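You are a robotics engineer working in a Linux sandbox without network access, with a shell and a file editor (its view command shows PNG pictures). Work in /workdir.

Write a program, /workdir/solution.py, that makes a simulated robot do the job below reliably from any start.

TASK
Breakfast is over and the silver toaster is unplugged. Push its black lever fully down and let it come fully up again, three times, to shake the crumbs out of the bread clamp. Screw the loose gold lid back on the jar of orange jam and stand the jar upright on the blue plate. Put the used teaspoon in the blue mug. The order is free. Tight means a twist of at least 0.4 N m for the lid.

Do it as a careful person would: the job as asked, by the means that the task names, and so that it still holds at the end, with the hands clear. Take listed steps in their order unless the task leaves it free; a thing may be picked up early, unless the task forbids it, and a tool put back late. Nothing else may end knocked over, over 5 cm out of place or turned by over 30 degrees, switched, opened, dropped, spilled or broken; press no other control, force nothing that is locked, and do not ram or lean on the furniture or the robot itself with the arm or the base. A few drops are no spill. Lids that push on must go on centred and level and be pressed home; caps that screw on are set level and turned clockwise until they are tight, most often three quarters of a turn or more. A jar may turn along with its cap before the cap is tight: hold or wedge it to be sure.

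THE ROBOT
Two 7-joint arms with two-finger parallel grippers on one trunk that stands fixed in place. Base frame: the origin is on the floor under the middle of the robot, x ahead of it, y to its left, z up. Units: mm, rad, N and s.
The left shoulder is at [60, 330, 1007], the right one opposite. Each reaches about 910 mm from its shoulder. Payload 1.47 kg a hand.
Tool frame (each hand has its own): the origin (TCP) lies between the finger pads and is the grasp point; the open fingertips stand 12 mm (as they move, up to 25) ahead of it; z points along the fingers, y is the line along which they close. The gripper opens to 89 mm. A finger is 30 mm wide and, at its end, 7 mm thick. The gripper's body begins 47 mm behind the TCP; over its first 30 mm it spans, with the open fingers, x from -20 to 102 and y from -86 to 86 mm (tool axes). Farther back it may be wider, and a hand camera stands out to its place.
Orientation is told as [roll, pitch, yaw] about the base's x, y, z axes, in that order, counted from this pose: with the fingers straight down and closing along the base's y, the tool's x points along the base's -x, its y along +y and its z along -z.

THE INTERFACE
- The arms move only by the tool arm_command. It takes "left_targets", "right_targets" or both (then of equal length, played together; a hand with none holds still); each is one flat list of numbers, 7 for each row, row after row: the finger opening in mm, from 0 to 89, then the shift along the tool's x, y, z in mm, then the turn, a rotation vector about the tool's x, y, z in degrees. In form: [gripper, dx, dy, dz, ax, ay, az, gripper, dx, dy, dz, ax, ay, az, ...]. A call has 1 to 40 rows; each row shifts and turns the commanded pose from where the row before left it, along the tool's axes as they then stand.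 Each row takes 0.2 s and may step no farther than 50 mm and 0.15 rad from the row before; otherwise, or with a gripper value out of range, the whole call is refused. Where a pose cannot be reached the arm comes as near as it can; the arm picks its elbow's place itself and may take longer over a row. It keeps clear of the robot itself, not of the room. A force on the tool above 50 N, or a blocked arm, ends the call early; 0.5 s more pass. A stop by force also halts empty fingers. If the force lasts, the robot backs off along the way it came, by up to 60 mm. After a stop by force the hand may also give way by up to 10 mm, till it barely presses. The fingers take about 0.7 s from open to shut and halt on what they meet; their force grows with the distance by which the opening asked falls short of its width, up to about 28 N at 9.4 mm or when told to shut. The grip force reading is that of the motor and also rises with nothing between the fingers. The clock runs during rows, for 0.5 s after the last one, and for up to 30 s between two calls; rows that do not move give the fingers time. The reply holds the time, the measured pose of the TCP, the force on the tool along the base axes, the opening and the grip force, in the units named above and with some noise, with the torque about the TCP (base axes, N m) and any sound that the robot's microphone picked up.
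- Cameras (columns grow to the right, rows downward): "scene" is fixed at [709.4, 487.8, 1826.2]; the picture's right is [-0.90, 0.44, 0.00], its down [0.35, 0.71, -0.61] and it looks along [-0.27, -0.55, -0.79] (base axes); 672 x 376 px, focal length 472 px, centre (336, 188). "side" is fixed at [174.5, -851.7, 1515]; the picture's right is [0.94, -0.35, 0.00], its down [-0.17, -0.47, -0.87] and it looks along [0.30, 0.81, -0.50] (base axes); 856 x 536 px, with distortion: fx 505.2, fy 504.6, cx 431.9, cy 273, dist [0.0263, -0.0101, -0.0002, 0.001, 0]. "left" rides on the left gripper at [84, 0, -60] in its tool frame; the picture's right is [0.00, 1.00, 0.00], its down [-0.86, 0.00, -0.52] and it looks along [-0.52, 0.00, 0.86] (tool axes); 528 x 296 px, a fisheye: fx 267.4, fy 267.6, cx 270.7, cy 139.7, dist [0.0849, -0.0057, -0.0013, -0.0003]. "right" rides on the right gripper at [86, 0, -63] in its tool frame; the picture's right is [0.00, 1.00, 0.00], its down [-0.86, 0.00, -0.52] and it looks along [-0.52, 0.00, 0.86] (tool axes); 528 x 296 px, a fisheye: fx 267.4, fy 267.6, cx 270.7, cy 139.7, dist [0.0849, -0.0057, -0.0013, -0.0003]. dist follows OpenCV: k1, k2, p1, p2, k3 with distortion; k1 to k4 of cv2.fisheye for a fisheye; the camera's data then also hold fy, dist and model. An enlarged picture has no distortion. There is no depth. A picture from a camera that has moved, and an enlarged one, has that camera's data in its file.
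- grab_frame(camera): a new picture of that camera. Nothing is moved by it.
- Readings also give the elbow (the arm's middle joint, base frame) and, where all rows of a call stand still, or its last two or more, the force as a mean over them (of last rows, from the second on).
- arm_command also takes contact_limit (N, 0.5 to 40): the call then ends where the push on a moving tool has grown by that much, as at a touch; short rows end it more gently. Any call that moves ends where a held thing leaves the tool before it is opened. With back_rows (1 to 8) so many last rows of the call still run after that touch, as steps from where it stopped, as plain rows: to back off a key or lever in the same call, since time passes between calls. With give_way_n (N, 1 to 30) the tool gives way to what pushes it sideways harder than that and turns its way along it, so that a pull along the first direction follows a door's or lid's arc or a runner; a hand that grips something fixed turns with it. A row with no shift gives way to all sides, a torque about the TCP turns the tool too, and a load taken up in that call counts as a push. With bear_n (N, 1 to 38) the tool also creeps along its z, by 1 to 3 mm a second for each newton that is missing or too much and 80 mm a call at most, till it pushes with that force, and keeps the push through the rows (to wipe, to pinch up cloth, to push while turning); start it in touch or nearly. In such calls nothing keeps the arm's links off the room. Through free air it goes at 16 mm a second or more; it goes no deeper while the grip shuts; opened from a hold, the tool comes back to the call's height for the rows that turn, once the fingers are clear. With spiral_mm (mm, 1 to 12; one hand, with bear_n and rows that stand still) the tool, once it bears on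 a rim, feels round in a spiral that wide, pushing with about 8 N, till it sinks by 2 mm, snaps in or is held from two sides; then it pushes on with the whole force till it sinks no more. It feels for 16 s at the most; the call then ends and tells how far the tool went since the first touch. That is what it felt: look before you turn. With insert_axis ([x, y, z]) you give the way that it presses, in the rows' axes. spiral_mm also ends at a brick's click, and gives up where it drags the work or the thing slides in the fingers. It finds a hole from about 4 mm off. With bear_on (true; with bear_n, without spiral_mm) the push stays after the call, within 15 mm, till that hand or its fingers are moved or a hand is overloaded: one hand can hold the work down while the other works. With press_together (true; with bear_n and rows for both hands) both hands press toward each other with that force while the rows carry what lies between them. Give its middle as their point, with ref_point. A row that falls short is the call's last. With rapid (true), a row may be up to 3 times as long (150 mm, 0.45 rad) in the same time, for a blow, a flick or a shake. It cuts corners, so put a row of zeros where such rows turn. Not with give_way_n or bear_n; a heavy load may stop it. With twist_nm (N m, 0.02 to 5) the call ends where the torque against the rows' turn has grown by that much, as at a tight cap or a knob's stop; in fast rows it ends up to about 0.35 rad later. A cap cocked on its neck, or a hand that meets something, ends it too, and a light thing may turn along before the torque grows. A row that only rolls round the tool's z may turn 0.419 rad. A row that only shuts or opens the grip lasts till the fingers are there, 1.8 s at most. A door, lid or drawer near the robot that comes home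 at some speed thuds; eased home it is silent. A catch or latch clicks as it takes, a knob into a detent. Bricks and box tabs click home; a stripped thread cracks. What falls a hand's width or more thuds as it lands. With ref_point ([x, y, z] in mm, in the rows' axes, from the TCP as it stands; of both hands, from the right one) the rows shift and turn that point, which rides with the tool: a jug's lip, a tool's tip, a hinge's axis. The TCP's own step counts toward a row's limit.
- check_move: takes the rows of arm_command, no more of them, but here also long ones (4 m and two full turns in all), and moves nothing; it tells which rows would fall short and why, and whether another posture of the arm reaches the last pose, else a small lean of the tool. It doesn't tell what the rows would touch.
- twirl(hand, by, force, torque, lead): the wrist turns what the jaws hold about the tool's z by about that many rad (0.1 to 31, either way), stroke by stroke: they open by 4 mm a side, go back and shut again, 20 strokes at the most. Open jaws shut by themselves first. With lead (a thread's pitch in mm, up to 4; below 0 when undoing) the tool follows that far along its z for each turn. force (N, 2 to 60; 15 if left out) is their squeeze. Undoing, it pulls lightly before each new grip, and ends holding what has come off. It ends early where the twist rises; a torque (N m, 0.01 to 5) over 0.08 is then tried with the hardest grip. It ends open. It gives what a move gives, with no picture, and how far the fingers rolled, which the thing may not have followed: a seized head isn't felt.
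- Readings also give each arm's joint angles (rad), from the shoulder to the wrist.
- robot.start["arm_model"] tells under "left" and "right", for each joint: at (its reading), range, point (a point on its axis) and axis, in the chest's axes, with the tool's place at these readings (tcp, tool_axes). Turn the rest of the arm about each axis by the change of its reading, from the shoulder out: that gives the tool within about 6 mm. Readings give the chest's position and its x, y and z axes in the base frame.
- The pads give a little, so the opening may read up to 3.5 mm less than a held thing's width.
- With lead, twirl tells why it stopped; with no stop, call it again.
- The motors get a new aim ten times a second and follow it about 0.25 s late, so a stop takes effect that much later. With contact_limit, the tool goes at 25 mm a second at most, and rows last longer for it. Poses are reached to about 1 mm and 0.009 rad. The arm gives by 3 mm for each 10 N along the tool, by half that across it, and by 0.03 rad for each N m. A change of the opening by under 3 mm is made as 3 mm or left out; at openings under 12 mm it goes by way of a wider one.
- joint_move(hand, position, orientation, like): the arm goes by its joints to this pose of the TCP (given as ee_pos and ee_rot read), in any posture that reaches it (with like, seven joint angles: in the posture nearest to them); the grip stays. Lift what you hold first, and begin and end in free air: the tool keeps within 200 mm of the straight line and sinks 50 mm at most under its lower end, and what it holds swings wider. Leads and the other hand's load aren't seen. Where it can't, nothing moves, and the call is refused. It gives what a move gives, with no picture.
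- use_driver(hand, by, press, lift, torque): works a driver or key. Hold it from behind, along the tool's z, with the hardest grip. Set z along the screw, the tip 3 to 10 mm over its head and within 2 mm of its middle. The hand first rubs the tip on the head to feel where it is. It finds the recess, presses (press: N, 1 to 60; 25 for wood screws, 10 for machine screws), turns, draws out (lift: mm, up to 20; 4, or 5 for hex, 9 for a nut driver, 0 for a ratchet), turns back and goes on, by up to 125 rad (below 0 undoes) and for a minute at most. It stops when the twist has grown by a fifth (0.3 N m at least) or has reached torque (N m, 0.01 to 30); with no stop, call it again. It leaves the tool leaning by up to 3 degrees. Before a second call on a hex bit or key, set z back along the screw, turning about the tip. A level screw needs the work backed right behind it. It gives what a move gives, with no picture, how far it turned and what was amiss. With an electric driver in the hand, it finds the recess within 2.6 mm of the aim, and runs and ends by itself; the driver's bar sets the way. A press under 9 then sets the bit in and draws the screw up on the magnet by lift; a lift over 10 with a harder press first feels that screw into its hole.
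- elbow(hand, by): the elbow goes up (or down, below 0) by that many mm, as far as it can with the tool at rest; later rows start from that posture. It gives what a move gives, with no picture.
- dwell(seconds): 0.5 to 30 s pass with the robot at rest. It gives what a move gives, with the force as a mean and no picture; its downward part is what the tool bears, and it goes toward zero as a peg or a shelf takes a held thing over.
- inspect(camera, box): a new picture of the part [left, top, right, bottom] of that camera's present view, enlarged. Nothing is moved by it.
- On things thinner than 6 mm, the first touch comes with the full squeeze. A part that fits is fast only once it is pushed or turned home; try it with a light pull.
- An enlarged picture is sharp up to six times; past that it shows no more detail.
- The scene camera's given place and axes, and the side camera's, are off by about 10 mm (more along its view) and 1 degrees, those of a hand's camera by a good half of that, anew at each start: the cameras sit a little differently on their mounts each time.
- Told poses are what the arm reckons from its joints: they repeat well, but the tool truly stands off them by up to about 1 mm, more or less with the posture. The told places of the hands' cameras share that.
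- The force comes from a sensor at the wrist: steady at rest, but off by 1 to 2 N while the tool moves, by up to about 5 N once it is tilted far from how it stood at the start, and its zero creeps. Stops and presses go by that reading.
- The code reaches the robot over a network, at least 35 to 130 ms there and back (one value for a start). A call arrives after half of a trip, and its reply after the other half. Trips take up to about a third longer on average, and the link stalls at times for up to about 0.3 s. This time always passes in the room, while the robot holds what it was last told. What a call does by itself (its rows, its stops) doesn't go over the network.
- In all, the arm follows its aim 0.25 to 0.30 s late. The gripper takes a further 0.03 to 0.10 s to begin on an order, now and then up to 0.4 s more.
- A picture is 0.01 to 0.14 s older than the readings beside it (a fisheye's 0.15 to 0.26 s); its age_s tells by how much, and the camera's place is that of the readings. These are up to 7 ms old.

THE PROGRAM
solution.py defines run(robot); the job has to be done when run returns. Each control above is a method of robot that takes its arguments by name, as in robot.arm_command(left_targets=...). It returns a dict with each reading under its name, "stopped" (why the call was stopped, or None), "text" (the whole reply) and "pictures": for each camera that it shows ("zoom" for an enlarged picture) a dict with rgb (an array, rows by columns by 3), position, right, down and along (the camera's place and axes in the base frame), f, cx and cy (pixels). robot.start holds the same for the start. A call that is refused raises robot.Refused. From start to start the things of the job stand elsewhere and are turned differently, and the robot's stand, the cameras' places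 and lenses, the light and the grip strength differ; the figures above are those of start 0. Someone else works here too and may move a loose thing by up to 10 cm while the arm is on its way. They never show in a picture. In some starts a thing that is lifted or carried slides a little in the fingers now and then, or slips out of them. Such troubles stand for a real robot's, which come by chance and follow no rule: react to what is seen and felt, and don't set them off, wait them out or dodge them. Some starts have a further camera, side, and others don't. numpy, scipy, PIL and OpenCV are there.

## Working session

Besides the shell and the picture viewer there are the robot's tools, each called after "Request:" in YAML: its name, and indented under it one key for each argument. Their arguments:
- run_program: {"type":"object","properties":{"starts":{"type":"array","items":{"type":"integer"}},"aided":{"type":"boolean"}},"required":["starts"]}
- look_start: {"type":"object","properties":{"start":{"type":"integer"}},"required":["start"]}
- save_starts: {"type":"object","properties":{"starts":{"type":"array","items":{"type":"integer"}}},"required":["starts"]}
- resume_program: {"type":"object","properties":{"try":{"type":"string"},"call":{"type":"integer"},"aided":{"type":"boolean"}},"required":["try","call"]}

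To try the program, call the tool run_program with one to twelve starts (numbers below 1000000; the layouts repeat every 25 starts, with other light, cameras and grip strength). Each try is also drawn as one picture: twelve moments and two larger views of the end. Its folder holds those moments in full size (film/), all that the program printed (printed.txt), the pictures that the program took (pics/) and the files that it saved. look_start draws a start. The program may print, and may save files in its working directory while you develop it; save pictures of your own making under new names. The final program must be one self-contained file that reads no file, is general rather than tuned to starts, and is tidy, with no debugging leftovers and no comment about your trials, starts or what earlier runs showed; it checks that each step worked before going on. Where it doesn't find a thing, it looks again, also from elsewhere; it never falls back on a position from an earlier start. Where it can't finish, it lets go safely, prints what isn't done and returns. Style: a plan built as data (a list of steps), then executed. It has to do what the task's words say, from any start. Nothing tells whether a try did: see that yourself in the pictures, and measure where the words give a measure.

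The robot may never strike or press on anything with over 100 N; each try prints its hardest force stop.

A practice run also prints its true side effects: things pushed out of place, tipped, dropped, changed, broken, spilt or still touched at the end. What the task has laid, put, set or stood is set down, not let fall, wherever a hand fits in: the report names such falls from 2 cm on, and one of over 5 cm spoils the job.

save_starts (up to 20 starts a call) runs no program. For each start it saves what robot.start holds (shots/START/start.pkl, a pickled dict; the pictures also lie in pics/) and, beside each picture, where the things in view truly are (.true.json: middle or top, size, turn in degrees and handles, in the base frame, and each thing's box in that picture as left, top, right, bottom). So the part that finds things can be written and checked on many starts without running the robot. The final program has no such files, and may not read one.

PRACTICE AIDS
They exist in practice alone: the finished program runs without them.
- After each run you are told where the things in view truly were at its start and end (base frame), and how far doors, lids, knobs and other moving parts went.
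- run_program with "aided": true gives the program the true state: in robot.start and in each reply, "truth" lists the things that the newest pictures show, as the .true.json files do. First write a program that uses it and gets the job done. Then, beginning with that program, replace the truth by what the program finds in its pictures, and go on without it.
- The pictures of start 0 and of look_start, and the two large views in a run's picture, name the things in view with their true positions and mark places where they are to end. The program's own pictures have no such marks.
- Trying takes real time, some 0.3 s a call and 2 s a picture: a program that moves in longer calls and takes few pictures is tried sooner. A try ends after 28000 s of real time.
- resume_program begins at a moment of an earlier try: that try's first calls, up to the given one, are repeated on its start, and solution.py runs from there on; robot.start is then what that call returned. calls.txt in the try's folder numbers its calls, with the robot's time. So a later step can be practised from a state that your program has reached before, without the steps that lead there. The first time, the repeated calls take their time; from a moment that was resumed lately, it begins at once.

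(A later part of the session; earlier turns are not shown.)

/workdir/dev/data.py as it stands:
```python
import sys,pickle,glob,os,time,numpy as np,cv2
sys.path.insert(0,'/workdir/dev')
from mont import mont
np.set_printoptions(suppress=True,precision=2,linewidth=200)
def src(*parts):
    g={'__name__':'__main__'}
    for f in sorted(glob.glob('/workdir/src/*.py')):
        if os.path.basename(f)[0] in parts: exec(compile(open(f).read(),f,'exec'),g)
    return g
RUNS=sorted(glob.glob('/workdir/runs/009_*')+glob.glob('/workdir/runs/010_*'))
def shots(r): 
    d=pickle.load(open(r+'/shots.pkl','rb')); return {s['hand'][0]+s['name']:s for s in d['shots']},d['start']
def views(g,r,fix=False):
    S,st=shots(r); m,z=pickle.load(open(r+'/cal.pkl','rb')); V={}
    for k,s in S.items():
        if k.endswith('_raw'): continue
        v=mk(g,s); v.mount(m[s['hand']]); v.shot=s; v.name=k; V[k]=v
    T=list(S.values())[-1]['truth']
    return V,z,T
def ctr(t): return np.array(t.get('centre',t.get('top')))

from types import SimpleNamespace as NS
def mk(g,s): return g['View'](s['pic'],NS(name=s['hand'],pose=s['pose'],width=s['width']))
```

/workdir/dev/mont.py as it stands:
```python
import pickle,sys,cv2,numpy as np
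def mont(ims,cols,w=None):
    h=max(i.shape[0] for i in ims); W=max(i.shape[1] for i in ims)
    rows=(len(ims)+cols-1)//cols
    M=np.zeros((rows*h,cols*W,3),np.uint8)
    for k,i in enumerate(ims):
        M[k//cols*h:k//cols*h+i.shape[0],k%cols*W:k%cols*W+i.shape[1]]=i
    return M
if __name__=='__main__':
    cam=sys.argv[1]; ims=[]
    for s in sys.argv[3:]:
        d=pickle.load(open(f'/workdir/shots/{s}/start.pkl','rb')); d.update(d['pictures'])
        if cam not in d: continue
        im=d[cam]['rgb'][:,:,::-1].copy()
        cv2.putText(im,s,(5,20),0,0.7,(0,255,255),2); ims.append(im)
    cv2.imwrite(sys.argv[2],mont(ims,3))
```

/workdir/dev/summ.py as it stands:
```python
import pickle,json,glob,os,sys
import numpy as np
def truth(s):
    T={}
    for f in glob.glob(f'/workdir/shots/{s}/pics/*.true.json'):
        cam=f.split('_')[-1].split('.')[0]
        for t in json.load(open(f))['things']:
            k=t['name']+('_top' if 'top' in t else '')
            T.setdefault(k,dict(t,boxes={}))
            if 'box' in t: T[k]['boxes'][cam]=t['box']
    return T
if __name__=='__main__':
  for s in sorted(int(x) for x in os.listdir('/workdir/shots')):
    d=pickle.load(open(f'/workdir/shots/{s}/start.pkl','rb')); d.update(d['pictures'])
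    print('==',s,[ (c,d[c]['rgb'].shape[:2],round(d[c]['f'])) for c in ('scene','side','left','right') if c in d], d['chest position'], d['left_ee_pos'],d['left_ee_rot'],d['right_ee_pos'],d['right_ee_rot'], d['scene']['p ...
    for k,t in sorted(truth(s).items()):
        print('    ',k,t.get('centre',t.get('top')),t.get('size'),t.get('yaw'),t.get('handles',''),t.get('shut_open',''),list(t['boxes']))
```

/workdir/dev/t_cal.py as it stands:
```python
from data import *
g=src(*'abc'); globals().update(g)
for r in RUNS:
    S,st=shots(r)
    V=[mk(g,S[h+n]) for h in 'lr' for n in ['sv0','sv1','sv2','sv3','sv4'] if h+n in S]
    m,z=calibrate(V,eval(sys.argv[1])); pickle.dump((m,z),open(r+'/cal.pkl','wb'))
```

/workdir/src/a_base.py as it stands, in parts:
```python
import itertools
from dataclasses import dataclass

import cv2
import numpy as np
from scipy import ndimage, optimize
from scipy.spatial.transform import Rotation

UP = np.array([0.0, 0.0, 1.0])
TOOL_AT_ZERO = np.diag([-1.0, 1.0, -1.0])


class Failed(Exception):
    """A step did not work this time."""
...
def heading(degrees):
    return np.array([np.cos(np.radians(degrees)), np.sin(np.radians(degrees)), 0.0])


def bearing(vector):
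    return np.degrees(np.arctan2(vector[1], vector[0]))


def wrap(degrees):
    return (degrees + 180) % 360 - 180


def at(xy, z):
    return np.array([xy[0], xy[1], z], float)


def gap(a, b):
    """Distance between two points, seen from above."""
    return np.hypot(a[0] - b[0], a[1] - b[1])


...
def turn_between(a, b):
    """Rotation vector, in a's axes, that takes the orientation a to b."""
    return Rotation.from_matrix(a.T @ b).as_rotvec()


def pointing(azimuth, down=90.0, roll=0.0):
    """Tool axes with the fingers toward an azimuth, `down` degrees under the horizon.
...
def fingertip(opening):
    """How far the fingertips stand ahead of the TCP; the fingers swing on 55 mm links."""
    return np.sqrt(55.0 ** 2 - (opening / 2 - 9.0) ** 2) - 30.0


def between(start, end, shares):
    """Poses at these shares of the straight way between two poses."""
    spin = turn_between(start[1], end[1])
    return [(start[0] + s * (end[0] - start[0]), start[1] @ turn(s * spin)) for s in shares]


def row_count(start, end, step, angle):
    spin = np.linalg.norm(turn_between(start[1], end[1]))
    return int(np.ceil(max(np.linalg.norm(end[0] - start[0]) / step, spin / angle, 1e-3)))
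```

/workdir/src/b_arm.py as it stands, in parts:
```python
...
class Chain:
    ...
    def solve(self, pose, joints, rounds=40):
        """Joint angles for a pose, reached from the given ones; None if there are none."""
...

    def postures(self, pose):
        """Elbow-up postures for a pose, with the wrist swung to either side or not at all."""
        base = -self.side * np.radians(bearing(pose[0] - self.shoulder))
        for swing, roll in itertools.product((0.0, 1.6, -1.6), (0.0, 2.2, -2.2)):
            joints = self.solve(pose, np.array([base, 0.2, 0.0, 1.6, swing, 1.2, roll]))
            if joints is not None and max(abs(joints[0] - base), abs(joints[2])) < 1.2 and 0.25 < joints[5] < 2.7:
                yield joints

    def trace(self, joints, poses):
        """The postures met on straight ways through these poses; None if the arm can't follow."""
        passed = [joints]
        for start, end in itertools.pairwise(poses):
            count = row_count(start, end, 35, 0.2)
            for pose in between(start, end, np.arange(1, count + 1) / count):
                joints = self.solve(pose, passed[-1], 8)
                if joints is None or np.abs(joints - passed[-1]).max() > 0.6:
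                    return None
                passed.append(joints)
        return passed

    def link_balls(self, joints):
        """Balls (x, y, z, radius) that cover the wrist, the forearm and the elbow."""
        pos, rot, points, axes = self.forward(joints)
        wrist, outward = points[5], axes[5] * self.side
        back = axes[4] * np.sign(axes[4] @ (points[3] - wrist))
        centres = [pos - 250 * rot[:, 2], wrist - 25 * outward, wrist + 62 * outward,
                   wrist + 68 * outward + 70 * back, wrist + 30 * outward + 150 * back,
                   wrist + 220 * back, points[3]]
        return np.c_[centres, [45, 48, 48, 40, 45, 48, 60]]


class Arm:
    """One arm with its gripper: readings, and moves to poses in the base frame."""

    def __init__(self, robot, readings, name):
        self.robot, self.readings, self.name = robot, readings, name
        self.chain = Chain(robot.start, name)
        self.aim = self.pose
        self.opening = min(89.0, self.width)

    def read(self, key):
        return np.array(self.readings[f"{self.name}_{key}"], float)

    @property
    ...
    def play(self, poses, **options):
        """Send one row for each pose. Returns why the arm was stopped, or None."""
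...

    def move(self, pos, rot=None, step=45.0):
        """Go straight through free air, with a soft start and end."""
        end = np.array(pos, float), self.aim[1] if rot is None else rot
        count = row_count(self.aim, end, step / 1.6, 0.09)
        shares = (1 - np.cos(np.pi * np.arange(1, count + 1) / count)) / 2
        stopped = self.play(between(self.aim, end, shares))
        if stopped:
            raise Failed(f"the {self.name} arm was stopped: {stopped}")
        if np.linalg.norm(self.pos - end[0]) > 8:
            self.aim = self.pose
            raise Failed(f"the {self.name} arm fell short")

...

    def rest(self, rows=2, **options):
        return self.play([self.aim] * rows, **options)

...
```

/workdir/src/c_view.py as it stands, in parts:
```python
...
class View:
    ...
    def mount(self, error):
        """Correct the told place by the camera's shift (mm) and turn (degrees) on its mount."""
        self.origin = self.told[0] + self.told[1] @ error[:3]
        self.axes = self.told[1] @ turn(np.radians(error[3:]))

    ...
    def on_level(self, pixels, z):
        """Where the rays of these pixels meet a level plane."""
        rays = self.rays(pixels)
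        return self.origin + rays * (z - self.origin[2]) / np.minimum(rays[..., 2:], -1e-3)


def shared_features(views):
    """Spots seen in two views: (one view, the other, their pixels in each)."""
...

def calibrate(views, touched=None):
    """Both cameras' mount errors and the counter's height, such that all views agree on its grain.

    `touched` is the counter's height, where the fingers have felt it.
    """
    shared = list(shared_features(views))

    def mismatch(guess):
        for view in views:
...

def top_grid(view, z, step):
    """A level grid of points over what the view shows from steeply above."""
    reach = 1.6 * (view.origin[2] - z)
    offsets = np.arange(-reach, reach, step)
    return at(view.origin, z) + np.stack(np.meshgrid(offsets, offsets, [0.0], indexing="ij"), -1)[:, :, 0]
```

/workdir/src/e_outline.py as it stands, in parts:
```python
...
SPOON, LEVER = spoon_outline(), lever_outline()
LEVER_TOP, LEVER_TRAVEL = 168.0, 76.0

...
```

```bash
cd /workdir; python - <<'E'
s=open('src/a_base.py').read()
s=s.replace("import itertools\nfrom dataclasses import dataclass\n","import functools\nimport itertools\nfrom dataclasses import dataclass, field\n")
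s=s.replace("from scipy import ndimage, optimize\n","from scipy import ndimage, optimize\nfrom scipy.spatial import cKDTree\n")
s=s.replace('''def row_count(start, end, step, angle):
    spin = np.linalg.norm(turn_between(start[1], end[1]))
    return int(np.ceil(max(np.linalg.norm(end[0] - start[0]) / step, spin / angle, 1e-3)))
''','''def even_shares(start, end, step, angle):
    """Shares that cut the way between two poses into even pieces of at most so many mm and rad."""
    spin = np.linalg.norm(turn_between(start[1], end[1]))
    count = int(np.ceil(max(np.linalg.norm(end[0] - start[0]) / step, spin / angle, 1e-3)))
    return np.arange(1, count + 1) / count


def way_through(poses, step, angle):
    """Closely spaced poses on the straight ways through the given ones, without the first."""
    return [pose for start, end in itertools.pairwise(poses)
            for pose in between(start, end, even_shares(start, end, step, angle))]


def shifted(pose, shift):
    return pose[0] + shift, pose[1]


def backed(pose, distance):
    """The pose drawn back along the fingers."""
    return pose[0] - distance * pose[1][:, 2], pose[1]
''')
open('src/a_base.py','w').write(s)

s=open('src/b_arm.py').read()
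old=s[s.index("    def postures(self, pose):"):s.index("    def link_balls")]
s=s.replace(old,'''    def postures(self, pose):
        """Elbow-up postures for a pose, with the wrist swung to either side or not at all."""
        base, found = -self.side * np.radians(bearing(pose[0] - self.shoulder)), []
        for swing, roll in itertools.product((0.0, 1.6, -1.6), (0.0, 2.2, -2.2)):
            joints = self.solve(pose, np.array([base, 0.2, 0.0, 1.6, swing, 1.2, roll]))
            if joints is None or max(abs(joints[0] - base), abs(joints[2])) > 1.2 or not 0.25 < joints[5] < 2.7:
                continue
            if all(np.abs(joints - other).max() > 0.4 for other in found):
                found.append(joints)
                yield joints

    def trace(self, joints, poses):
        """The postures met on straight ways through these poses; None if the arm can't follow."""
        passed = [joints]
        for pose in way_through(poses, 35, 0.2):
            joints = self.solve(pose, passed[-1], 8)
            if joints is None or np.abs(joints - passed[-1]).max() > 0.6 or joints[5] < 0.2:
                return None
            passed.append(joints)
        return passed

    def stretch(self, pose):
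        """How far the hand's root is from the shoulder; the arm is straight at about 725."""
        return np.linalg.norm(backed(pose, 269)[0] - self.shoulder)

    def drawn_in(self, pose, z):
        """The pose at another height, as much nearer to the shoulder as an easy reach asks."""
        pose, inward = (at(pose[0], z), pose[1]), heading(bearing(self.shoulder - pose[0]))
        while self.stretch(pose) > 680 and gap(pose[0], self.shoulder) > 250:
            pose = shifted(pose, 10 * inward)
        return pose

''')
s=s.replace('''        self.opening = min(89.0, self.width)
''','''        self.opening = min(OPEN, self.width)
        self.trail = []
''').replace('''    """One arm with its gripper: readings, and moves to poses in the base frame."""''','''    """One arm with its gripper: readings, and moves to poses in the base frame.

    While the hand carries something, `trail` lists the poses passed since it was picked up.
    """''')
old=s[s.index("    def move(self, pos, rot=None"):s.index("    def rest(self")]
s=s.replace(old,'''    def move(self, *poses, step=45.0):
        """Go straight through free air from pose to pose, with soft starts and ends."""
        for pose in poses:
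            if self.trail:
                self.trail.append(self.aim)
            shares = even_shares(self.aim, pose, step / 1.6, 0.09)
            stopped = self.play(between(self.aim, pose, (1 - np.cos(np.pi * shares)) / 2))
            if stopped:
                raise Failed(f"the {self.name} arm was stopped: {stopped}")
            if np.linalg.norm(self.pos - pose[0]) > 8:
                self.aim = self.pose
                raise Failed(f"the {self.name} arm fell short")

    def feel(self, pose, force, step=4.0):
        """Go slowly toward a pose. True if something was touched on the way."""
        return bool(self.play(way_through([self.aim, pose], step, 0.1), contact_limit=force))

''')
open('src/b_arm.py','w').write(s)
s=open('src/a_base.py').read().replace("TOOL_AT_ZERO = np.diag([-1.0, 1.0, -1.0])\n","TOOL_AT_ZERO = np.diag([-1.0, 1.0, -1.0])\nOPEN, SHUT = 89.0, 0.0\n");open('src/a_base.py','w').write(s)

s=open('src/c_view.py').read()
old=s[s.index("def calibrate"):s.index("def top_grid")]
s=s.replace(old,'''def calibrate(views, level=None):
    """Make all views agree on the counter's grain.

    Returns both cameras' mount errors, the counter's height (unless given) and points where it is bare.
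    """
    shared = list(shared_features(views))
    if not shared:
        raise Failed("the pictures share nothing")

    def on_counter(guess):
        for view in views:
            view.mount(guess[:6] if view.hand == "left" else guess[6:12])
        z = level or guess[12]
        return np.concatenate([np.stack([a.on_level(in_a, z), b.on_level(in_b, z)], 1)[..., :2]
                               for a, b, in_a, in_b in shared])

    def mismatch(guess):
        return np.diff(on_counter(guess), axis=1)[:, 0]

    def agreeing(guess, reach):
        return np.linalg.norm(mismatch(guess), axis=1) < reach

    lowest = min(view.origin[2] for view in views)
    guess = prior = max((np.r_[np.zeros(12), z] for z in np.arange(lowest - 600, lowest - 100, 10)),
                        key=lambda flat: agreeing(flat, 12).sum())
    slack = np.r_[np.tile([6.0, 6.0, 6.0, 0.6, 0.6, 0.6], 2), 50.0]
    for reach in (25, 6, 2.5):
        kept = agreeing(guess, reach)
        if kept.sum() < 100:
            raise Failed("the pictures share too little of the counter")
        guess = optimize.least_squares(lambda g: np.r_[mismatch(g)[kept].ravel(), (g - prior) / slack], guess,
                                       loss="soft_l1", f_scale=reach / 4).x
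    return {"left": guess[:6], "right": guess[6:12]}, level or guess[12], on_counter(guess)[kept, 0]


''')
open('src/c_view.py','w').write(s)
s=open('src/e_outline.py').read()
import re
s=re.sub(r"    print\('   lever'.*\n","",s).replace("LEVER_TOP, LEVER_TRAVEL = 168.0, 76.0","LEVER_TOP, LEVER_TRAVEL = 162.0, 76.0")
open('src/e_outline.py','w').write(s)
E
sed -i 's/m,z=calibrate(V,eval(sys.argv\[1\])); pickle.dump((m,z),open(r+.\/cal.pkl.,.wb.))/m,z,b=calibrate(V,eval(sys.argv[1])); pickle.dump((m,z),open(r+"\/cal.pkl","wb")); pickle.dump(b,open(r+"\/bare.pkl","wb"))/' dev/t_cal.py; python dev/t_cal.py 915
cat > dev/t_bare.py <<'E'
from data import *
from scipy.spatial import cKDTree
ims=[]
for r in RUNS:
    b=pickle.load(open(r+'/bare.pkl','rb')); X,Y=np.meshgrid(np.arange(950,280,-3),np.arange(650,-700,-3),indexing='ij')
    d=cKDTree(b).query(np.stack([X,Y],-1))[0]; im=np.zeros(d.shape+(3,),'u1'); im[d<25]=(0,0,160); im[d<18]=(0,120,160); im[d<12]=(150,150,150); ims.append(im)
cv2.imwrite('dev/m.png',mont(ims,4))
E
python dev/t_bare.py
```

```text
(no output)
```

View /workdir/dev/m.png

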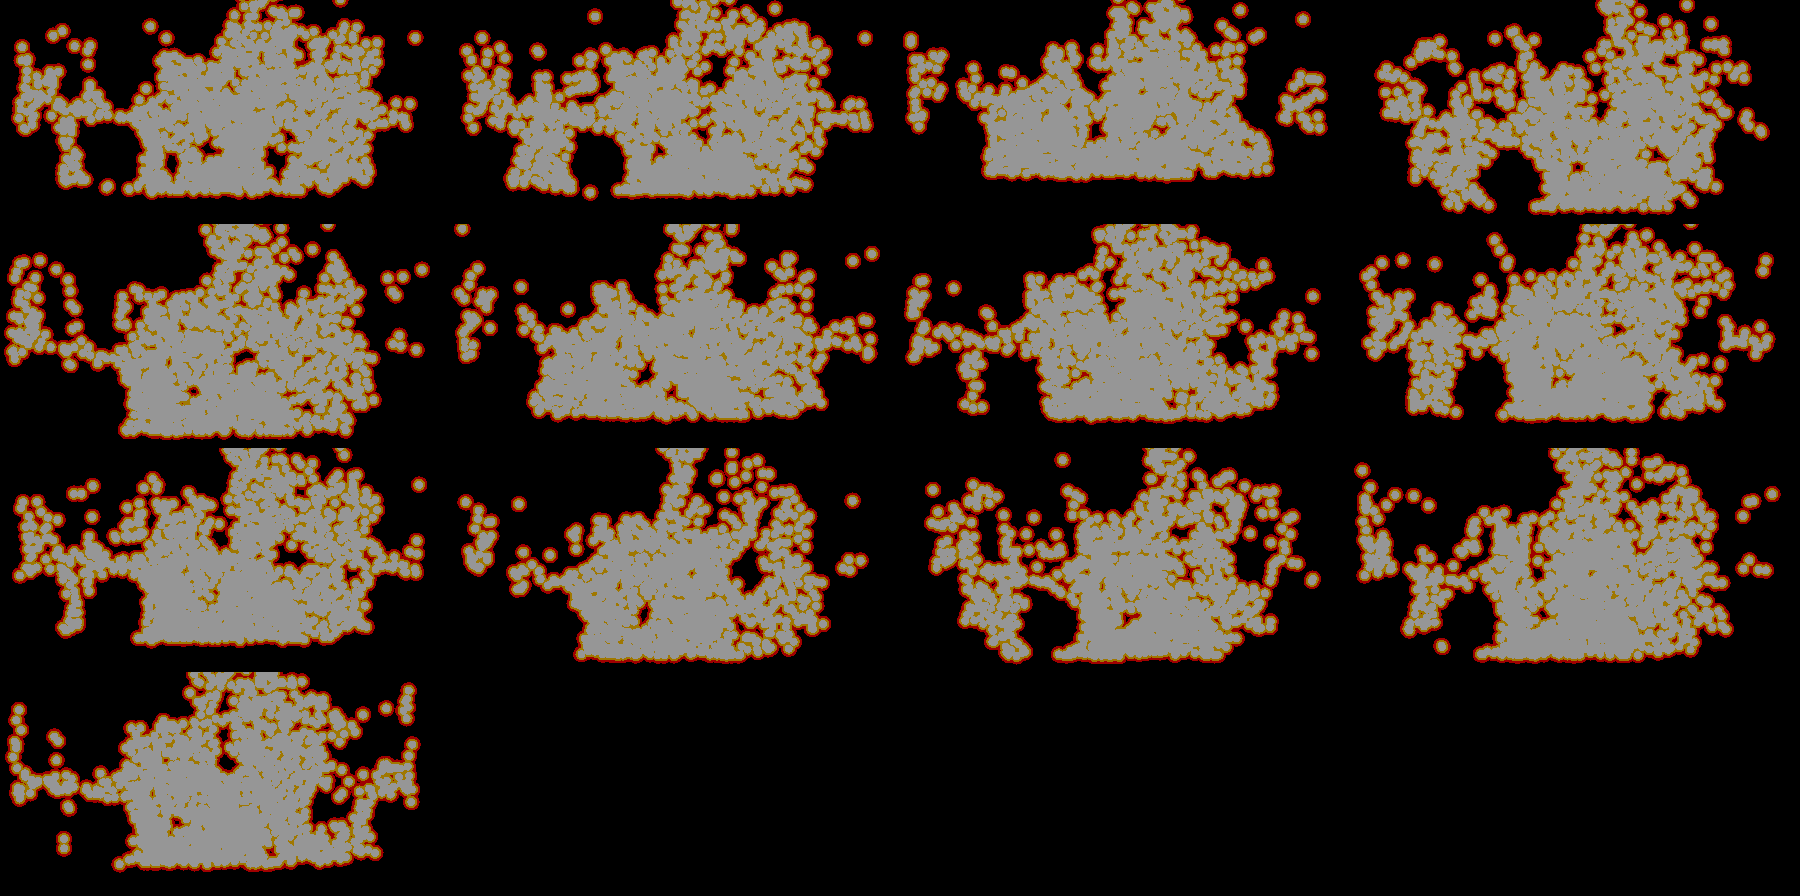

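```bash
cd /workdir; cat > src/f_plan.py <<'E'

# ---------------------------------------------------------------- the counter as it is known

@dataclass
class Kitchen:
    """The counter's height, where it is bare, and where each thing stands (the lever: its top)."""
    level: float = None
    bare: cKDTree = None
    places: dict = field(default_factory=dict)
    handle_bearing: float = 0.0
    bowl_bearing: float = 0.0

    def __getitem__(self, name):
        if name not in self.places:
            raise Failed(f"the {name} was not found")
        return self.places[name]

    def is_bare(self, spot, radius):
        probes = np.concatenate([spot + share * radius * CIRCLE[::4] for share in (0.2, 0.6, 1.0)])
        return self.bare.query(probes[:, :2])[0].max() < 20

    def bare_spots(self, radius):
        grid = itertools.product(range(380, 660, 20), range(-240, 260, 20))
        return [spot for spot in (at(xy, self.level) for xy in grid) if self.is_bare(spot, radius)]

    def blocks(self, name):
        """Upright rounded blocks (x, y, half length, half width, corner radius, top) that cover a thing."""
        x, y, z = foot = self[name]
        if name == "lever":
            return [(x + 150, y, 100, 55, 38, z + 30), (x + 4, y, 8, 38, 8, z + 4)]
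        if name == "spoon":
            return [(*(foot + along * heading(self.bowl_bearing))[:2], 0, 0, 15, z + 14) for along in range(-55, 56, 22)]
        blocks = [(x, y, 0, 0, ROUND[name].radius + 1, z + ROUND[name].height)]
        if name == "mug":
            blocks += [(*(foot + reach * heading(self.handle_bearing))[:2], 0, 0, 12, z + 90) for reach in (48, 66)]
            if "spoon" not in self.places:
                blocks.append((x, y, 0, 0, 55, z + 130))
        return blocks

    def room(self, balls, meets=()):
        """The least distance between balls (x, y, z, radius) and the things, other than those to be met."""
        if (balls[:, 2] - balls[:, 3]).min() < self.level - 4:
            return -np.inf
        room = np.inf
        for block in np.array([block for name in self.places if name not in meets for block in self.blocks(name)]):
            aside = np.linalg.norm(np.maximum(np.abs(balls[:, :2] - block[:2]) - block[2:4], 0), axis=1) - block[4]
            distances = np.hypot(np.maximum(aside, 0), np.maximum(balls[:, 2] - block[5], 0))
            room = min(room, (distances - balls[:, 3]).min())
        return room


# ---------------------------------------------------------------- choosing ways for the hands

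SAFE_HEIGHT = 275.0
JAR_GRIP, LID_GRIP, HOLDER_GRIP = 80.0, 22.5, 56.0
LID_SEAT, PLATE_FLOOR, MUG_FLOOR = 94.5, 6.0, 7.0
STROKE = 80.0


@functools.cache
def hand_balls(opening):
    """Balls that cover the gripper and its camera, in tool axes."""
    half, links = opening / 2, 62 + 24 * opening / OPEN
    boxes = (((-15, 15), (half, half + 9), (-15, fingertip(opening))),
             ((-18, 18), (half, half + 28), (-47, -15)),
             ((-26, 26), (0, links), (-95, -47)),
             ((45, 102), (0, 22), (-95, -47)),
             ((-50, 45), (0, 45), (-200, -75)))
    points = np.array([point for box in boxes for point in itertools.product(
        *(np.linspace(low, high, int((high - low) / 30) + 2) for low, high in box))])
    return np.c_[np.r_[points, points * [1, -1, 1]], np.zeros(2 * len(points))]


def laden(opening, grasp, points, radius=0.0):
    """Balls that cover the hand and the points that it takes hold of at this pose."""
    return np.r_[hand_balls(opening), np.c_[(np.array(points) - grasp[0]) @ grasp[1], np.full(len(points), radius)]]


@dataclass
class Leg:
    """Part of a route: the poses to pass, what rides on the tool, and the things that it may touch."""
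    poses: list
    balls: np.ndarray
    meets: tuple = ()


@dataclass
class Route:
    """Legs for one arm. It swings to `entry`, in the posture `joints`, and goes straight from there on."""
    arm: Arm
    cost: float
    legs: list
    entry: tuple = None
    joints: np.ndarray = None


def hand_room(kitchen, route):
    room, last = np.inf, route.entry
    for leg in route.legs:
        centres = np.concatenate([pos + leg.balls[:, :3] @ rot.T for pos, rot in way_through([last, *leg.poses], 35, 0.35)])
        radii = np.resize(leg.balls[:, 3], len(centres))
        room, last = min(room, kitchen.room(np.c_[centres, radii], leg.meets)), leg.poses[-1]
    return room


def choose(kitchen, routes):
    """The cheapest route that keeps clear of things and that its arm can follow; None if there is none."""
    rated = []
    for route in routes:
        chain, poses = route.arm.chain, [pose for leg in route.legs for pose in leg.poses]
        stretch = max(chain.stretch(pose) for pose in poses)
        if stretch > 718:
            continue
        route.entry = chain.drawn_in(poses[0], max(poses[0][0][2], kitchen.level + SAFE_HEIGHT))
        room = hand_room(kitchen, route)
        if room > 6:
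            rated.append((route.cost + 2 * max(0, 30 - room) + max(0, stretch - 685), route, poses))
    for _, route, poses in sorted(rated, key=lambda rating: rating[0])[:60]:
        chain = route.arm.chain
        for route.joints in chain.postures(route.entry):
            passed = chain.trace(route.joints, [route.entry, *poses])
            if passed and kitchen.room(np.concatenate([chain.link_balls(joints) for joints in passed])) > 5:
                return route
    return None


def hover_over(arm, pose):
    hover = backed(pose, 110)
    return arm.chain.drawn_in(hover, hover[0][2])


def outward(arm, point):
    return bearing(point - arm.chain.shoulder)


def feeling_routes(kitchen, arms):
    """Shut fingertips straight down to a bare spot."""
    spots = sorted(kitchen.bare_spots(45), key=lambda spot: gap(spot, (500, 0)))
    for arm, spot in itertools.product(arms, spots[:40]):
        touch = spot + UP * fingertip(SHUT), pointing(outward(arm, spot))
        yield Route(arm, gap(spot, (500, 0)) / 10, [Leg([backed(touch, 30), touch], hand_balls(SHUT))])


def jar_routes(kitchen, arms, target):
    """Legs: to the jar's shoulder, with it low across to the target, and away."""
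    jar, meets = kitchen["jar"], ("jar", "lid", "plate") if target[2] > kitchen.level else ("jar",)
    body = np.concatenate([jar + 36 * CIRCLE[::4] + z * UP for z in (0, 50, 100)])
    for arm, down, swing, lift in itertools.product(arms, (90, 70, 55, 40), range(-120, 121, 30), (40, 125)):
        if down < 90 and abs(swing) > 60:
            continue
        grasp, release = ((foot + JAR_GRIP * UP, pointing(outward(arm, foot) + swing, down)) for foot in (jar, target))
        height = kitchen.level + JAR_GRIP + lift
        across = [(at(pos, height), rot) for pos, rot in (grasp, release)]
        yield Route(arm, (90 - down) / 3 + abs(swing) / 10 + lift, [
            Leg([backed(grasp, 110), grasp], hand_balls(OPEN), meets),
            Leg([*across, release], laden(72, grasp, body), meets),
            Leg([backed(release, 110)], hand_balls(OPEN), meets)])


def holder_routes(kitchen, arm):
    """The hand comes in nearly level and takes the jar by its belly."""
    jar = kitchen["jar"]
    for swing in range(15, 56, 10):
        azimuth = outward(arm, jar) - arm.chain.side * swing
        grasp = jar + HOLDER_GRIP * UP - 6 * heading(azimuth), pointing(azimuth, 5)
        hover = shifted(backed(grasp, 100), 25 * UP)
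        yield Route(arm, abs(swing - 28), [Leg([hover, backed(grasp, 55), grasp], hand_balls(OPEN), ("jar", "lid"))])


def lid_routes(kitchen, arm, holding):
    """Legs: to the lid, with it to where the camera sees the jar's rim, and through a stroke on the jar.

    The strokes keep fingers and camera away from the other hand, which points along the bearing `holding`.
    """
    lid, jar, first = kitchen["lid"], kitchen["jar"], holding + STROKE / 2 + 5
    seat = jar + (LID_SEAT + LID_GRIP) * UP
    beside = seat + 32 * UP + 60 * heading(first), pointing(first)
    strokes = [(seat + 20 * UP, pointing(first)), (seat, pointing(first)), (seat, pointing(first - STROKE))]
    on_jar = lid[2] > kitchen.level + 50
    for swing in (0,) if on_jar else range(-120, 121, 30):
        grasp = lid + LID_GRIP * UP, pointing(first + swing)
        risen = arm.chain.drawn_in(grasp, beside[0][2])
        yield Route(arm, abs(swing) / 10, [
            Leg([hover_over(arm, grasp), grasp], hand_balls(OPEN), ("lid", "jar") if on_jar else ("lid",)),
            Leg([risen, beside], laden(61, grasp, lid + 31 * CIRCLE[::4]), ("lid", "jar") if on_jar else ("lid",)),
            Leg(strokes, hand_balls(72), ("lid", "jar"))])


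def screwing_routes(kitchen, arms):
    """Routes for one hand to hold the jar where it stands and for the other to screw; None if there are none."""
    for holder, screwer in (arms, arms[::-1]):
        if gap(kitchen["jar"], screwer.chain.shoulder) > 620:
            continue
        for candidate in sorted(holder_routes(kitchen, holder), key=lambda route: route.cost):
            if hold := choose(kitchen, [candidate]):
                holding = bearing(hold.legs[0].poses[-1][1][:, 2])
                if screw := choose(kitchen, lid_routes(kitchen, screwer, holding)):
                    return hold, screw
    return None


def route_to_work_spot(kitchen, arms):
    """A route that takes the jar to a near spot where both hands can work on it."""
    def badness(spot):
        reach = sorted(gap(spot, arm.chain.shoulder) for arm in arms)
        return gap(spot, kitchen["jar"]) + 3 * max(0, reach[1] - 580)

    for spot in sorted(kitchen.bare_spots(50), key=badness):
        if kitchen.room(np.array([[*spot + 5 * UP, 0]]), ("jar",)) < 95:
            continue
        if screwing_routes(replace(kitchen, places={**kitchen.places, "jar": spot}), arms):
            if route := choose(kitchen, jar_routes(kitchen, arms, spot)):
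                return route
    return None


def lever_routes(kitchen, arms):
    """Legs: from where the camera sees the lever to just over it, and down its whole travel."""
    knob = kitchen["lever"]
    for arm, roll, azimuth, down in itertools.product(arms, (90, -90), (0, 15, -15), (45, 55, 38)):
        rot = pointing(azimuth, down, roll)
        touch = knob + (1 + 7 * np.sin(np.radians(down)) - 5) * heading(0) + 7 * np.cos(np.radians(down)) * UP
        touch = backed((touch, rot), fingertip(SHUT))
        over = shifted(touch, 18 * UP)
        yield Route(arm, abs(azimuth) + abs(down - 45) + gap(knob, arm.chain.shoulder) / 20, [
            Leg([backed(over, 150), backed(over, 40)], hand_balls(SHUT)),
            Leg([over, touch, shifted(touch, -LEVER_TRAVEL * UP)], hand_balls(SHUT), ("lever",))])


def spoon_routes(kitchen, arms):
    """Legs: to the spoon's handle; up, round and bowl down to beside the mug; in; and away."""
    spoon, mug, along = kitchen["spoon"], kitchen["mug"], heading(kitchen.bowl_bearing)
    body = [spoon + distance * along + 8 * UP for distance in (-65, 35, 60)]
    for arm, tilt, skew, swing in itertools.product(arms, (15, 8, 0, -8), (0, 10, -10), (45, -45, 65, -65)):
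        camera = outward(arm, spoon) + wrap(kitchen.bowl_bearing + 180 + skew - outward(arm, spoon))
        lowest = spoon - 20 * along + 15 * abs(np.sin(np.radians(tilt))) * UP
        grasp = backed((lowest, pointing(camera, 90 + tilt)), fingertip(22))
        bowl_end = grasp[1].T @ (spoon + 70 * along + 8 * UP - grasp[0])

        azimuth = outward(arm, mug) + swing
        hanging = pointing(azimuth, 27 + tilt)
        over, inside = ((mug + ahead * heading(azimuth) + z * UP - hanging @ bowl_end, hanging)
                        for ahead, z in ((4, ROUND["mug"].height + 22), (-18, MUG_FLOOR)))
        beside = shifted(over, -70 * heading(azimuth))

        height = kitchen.level + 170
        middle = arm.chain.drawn_in(((spoon + mug) / 2, pointing(0)), height + 60)[0]
        round_about = [(at(middle, height), pointing(angle, 90 + tilt)) for angle in np.linspace(camera, azimuth, 4)]
        yield Route(arm, 2 * (15 - tilt) + 2 * abs(skew) + abs(swing) / 5 + abs(camera - azimuth) / 30, [
            Leg([hover_over(arm, grasp), grasp], hand_balls(50), ("spoon",)),
            Leg([shifted(grasp, 20 * UP), arm.chain.drawn_in(grasp, height), *round_about, beside],
                laden(8, grasp, body, 8), ("spoon",)),
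            Leg([over, inside, backed(inside, 110)], hand_balls(22), ("spoon", "mug"))])
E
sed -i 's/from dataclasses import dataclass, field/from dataclasses import dataclass, field, replace/' src/a_base.py
cat > dev/t_plan.py <<'E'
from data import *
from summ import truth
g=src(*'abcdef'); globals().update(g)
def setup(s,rng=None):
    st=pickle.load(open(f'/workdir/shots/{s}/start.pkl','rb')); T=truth(s); rb=NS(start=st); arms=[Arm(rb,st,h) for h in('left','right')]
    P={}
    for n,k in dict(lid='lid',jar='apricot jam jar',mug='mug blue_top',plate='side plate_top',spoon='teaspoon').items(): P[n]=at(ctr(T[k]),915)
    P['lever']=at(T['toaster lever']['handles'][0],1077)
    K=Kitchen(915.,None,P,T['mug blue_top']['yaw'],T['teaspoon']['yaw']); edge=P['lid'][0]-120; K.edge=edge
    if rng is not None:
        n=['lid','jar','mug','spoon','plate'][rng.integers(5)]; old=P[n]
        for _ in range(200):
            P[n]=old+heading(rng.uniform(0,360))*rng.uniform(50,100); B=np.array(K.blocks(n))
            if (B[:,0]-B[:,4]).min()>edge and K.room(np.c_[B[:,:2],np.full(len(B),915+5.),np.zeros(len(B))],(n,))>B[:,4].max()+15: break
        else: P[n]=old
        K.moved=n
    pts=np.array([(x,y) for x in np.arange(edge+5,900,10) for y in np.arange(-600,500,10.)]); keep=[K.room(np.array([[*p,920,0]]))>0 and gap(p,P['lever']+[-28,195,0])>100 for p in pts[abs(pts[:,1])<330]]
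    K.bare=cKDTree(pts[abs(pts[:,1])<330][keep]); return K,arms
def d(r):
    if r is None: return 'NONE!!!'
    R=r.legs[0].poses[-1][1]; return f"{r.arm.name[0]} c{r.cost:.0f} dn{np.degrees(np.arcsin(-R[2,2])):.0f} rm{hand_room(K,r):.0f}"
if __name__=='__main__':
  seed=int(sys.argv[1]); 
  for s in range(25):
    K,arms=setup(s,np.random.default_rng(seed*100+s) if seed else None); t=time.time(); o=f'{s:2d} '+getattr(K,'moved','')+f" jar{K['jar'][:2].astype(int)} "
    o+='feel '+('ok' if choose(K,feeling_routes(K,arms)) else 'NONE!!!')
    if not screwing_routes(K,arms):
        r=route_to_work_spot(K,arms); o+=' | move '+d(r)
        if r: K.places['jar']=at(r.legs[1].poses[-1][0],915); o+=str(K['jar'][:2].astype(int))
    h=screwing_routes(K,arms); o+=' | hold '+(d(h[0])+' / '+d(h[1]) if h else 'NONE!!!')
    K.places['lid']=K['jar']+[0,0,95]; tgt=K['plate']+[0,0,6]; o+=' | serve '+d(choose(K,jar_routes(K,arms,tgt)))
    K.places['jar']=tgt; K.places['lid']=tgt+[0,0,95]
    o+=' | lever '+d(choose(K,lever_routes(K,arms)))+' | spoon '+d(choose(K,spoon_routes(K,arms)))
    if not seed or 'NONE' in o or len(sys.argv)>2: print(o,f'{time.time()-t:.0f}s',flush=True)
E
python dev/t_plan.py 0
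```

```text
 0  jar[ 552 -107] feel ok | hold l c7 dn5 rm6 / r c0 dn90 rm23 | serve l c47 dn70 rm80 | lever l c37 dn45 rm43 | spoon r c10 dn75 rm30 1s
 1  jar[691  77] feel ok | move l c47 dn70 rm26[480 180] | hold r c3 dn5 rm29 / l c3 dn90 rm11 | serve l c40 dn90 rm165 | lever l c39 dn45 rm43 | spoon r c12 dn75 rm28 1s
 2  jar[617 -96] feel ok | hold l c17 dn5 rm8 / r c0 dn90 rm21 | serve r c47 dn70 rm29 | lever l c36 dn45 rm43 | spoon r c40 dn90 rm28 1s
 3  jar[464 134] feel ok | move NONE!!! | hold NONE!!! | serve l c40 dn90 rm182 | lever l c37 dn45 rm43 | spoon r c15 dn75 rm30 2s
 4  jar[556 -75] feel ok | hold l c3 dn5 rm56 / r c0 dn90 rm24 | serve l c47 dn70 rm115 | lever l c34 dn45 rm43 | spoon r c9 dn75 rm30 1s
 5  jar[709  53] feel ok | move l c60 dn40 rm13[540 -60] | hold l c3 dn5 rm14 / r c0 dn90 rm23 | serve l c47 dn70 rm57 | lever l c37 dn45 rm43 | spoon r c12 dn75 rm30 1s
 6  jar[676  17] feel ok | move l c47 dn70 rm47[520 -20] | hold l c3 dn5 rm6 / r c9 dn90 rm24 | serve l c40 dn90 rm116 | lever l c36 dn45 rm43 | spoon r c10 dn75 rm25 1s
 7  jar[ 631 -138] feel ok | hold l c17 dn5 rm46 / r c0 dn90 rm24 | serve r c47 dn70 rm99 | lever l c37 dn45 rm43 | spoon r c23 dn82 rm16 1s
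 8  jar[666 -13] feel ok | move l c47 dn70 rm34[ 440 -100] | hold l c3 dn5 rm36 / r c6 dn90 rm24 | serve l c40 dn90 rm82 | lever l c37 dn45 rm43 | spoon r c10 dn75 rm29 1sTraceback (most recent call last):
  File "/workdir/dev/t_plan.py", line 25, in <module>
    K,arms=setup(s,np.random.default_rng(seed*100+s) if seed else None); t=time.time(); o=f'{s:2d} '+getattr(K,'moved','')+f" jar{K['jar'][:2].astype(int)} "
           ~~~~~^^^^^^^^^^^^^^^^^^^^^^^^^^^^^^^^^^^^^^^^^^^^^^^^^^^^^^^
  File "/workdir/dev/t_plan.py", line 7, in setup
    for n,k in dict(lid='lid',jar='apricot jam jar',mug='mug blue_top',plate='side plate_top',spoon='teaspoon').items(): P[n]=at(ctr(T[k]),915)
                                                                                                                                     ~^^^
KeyError: 'lid'
```

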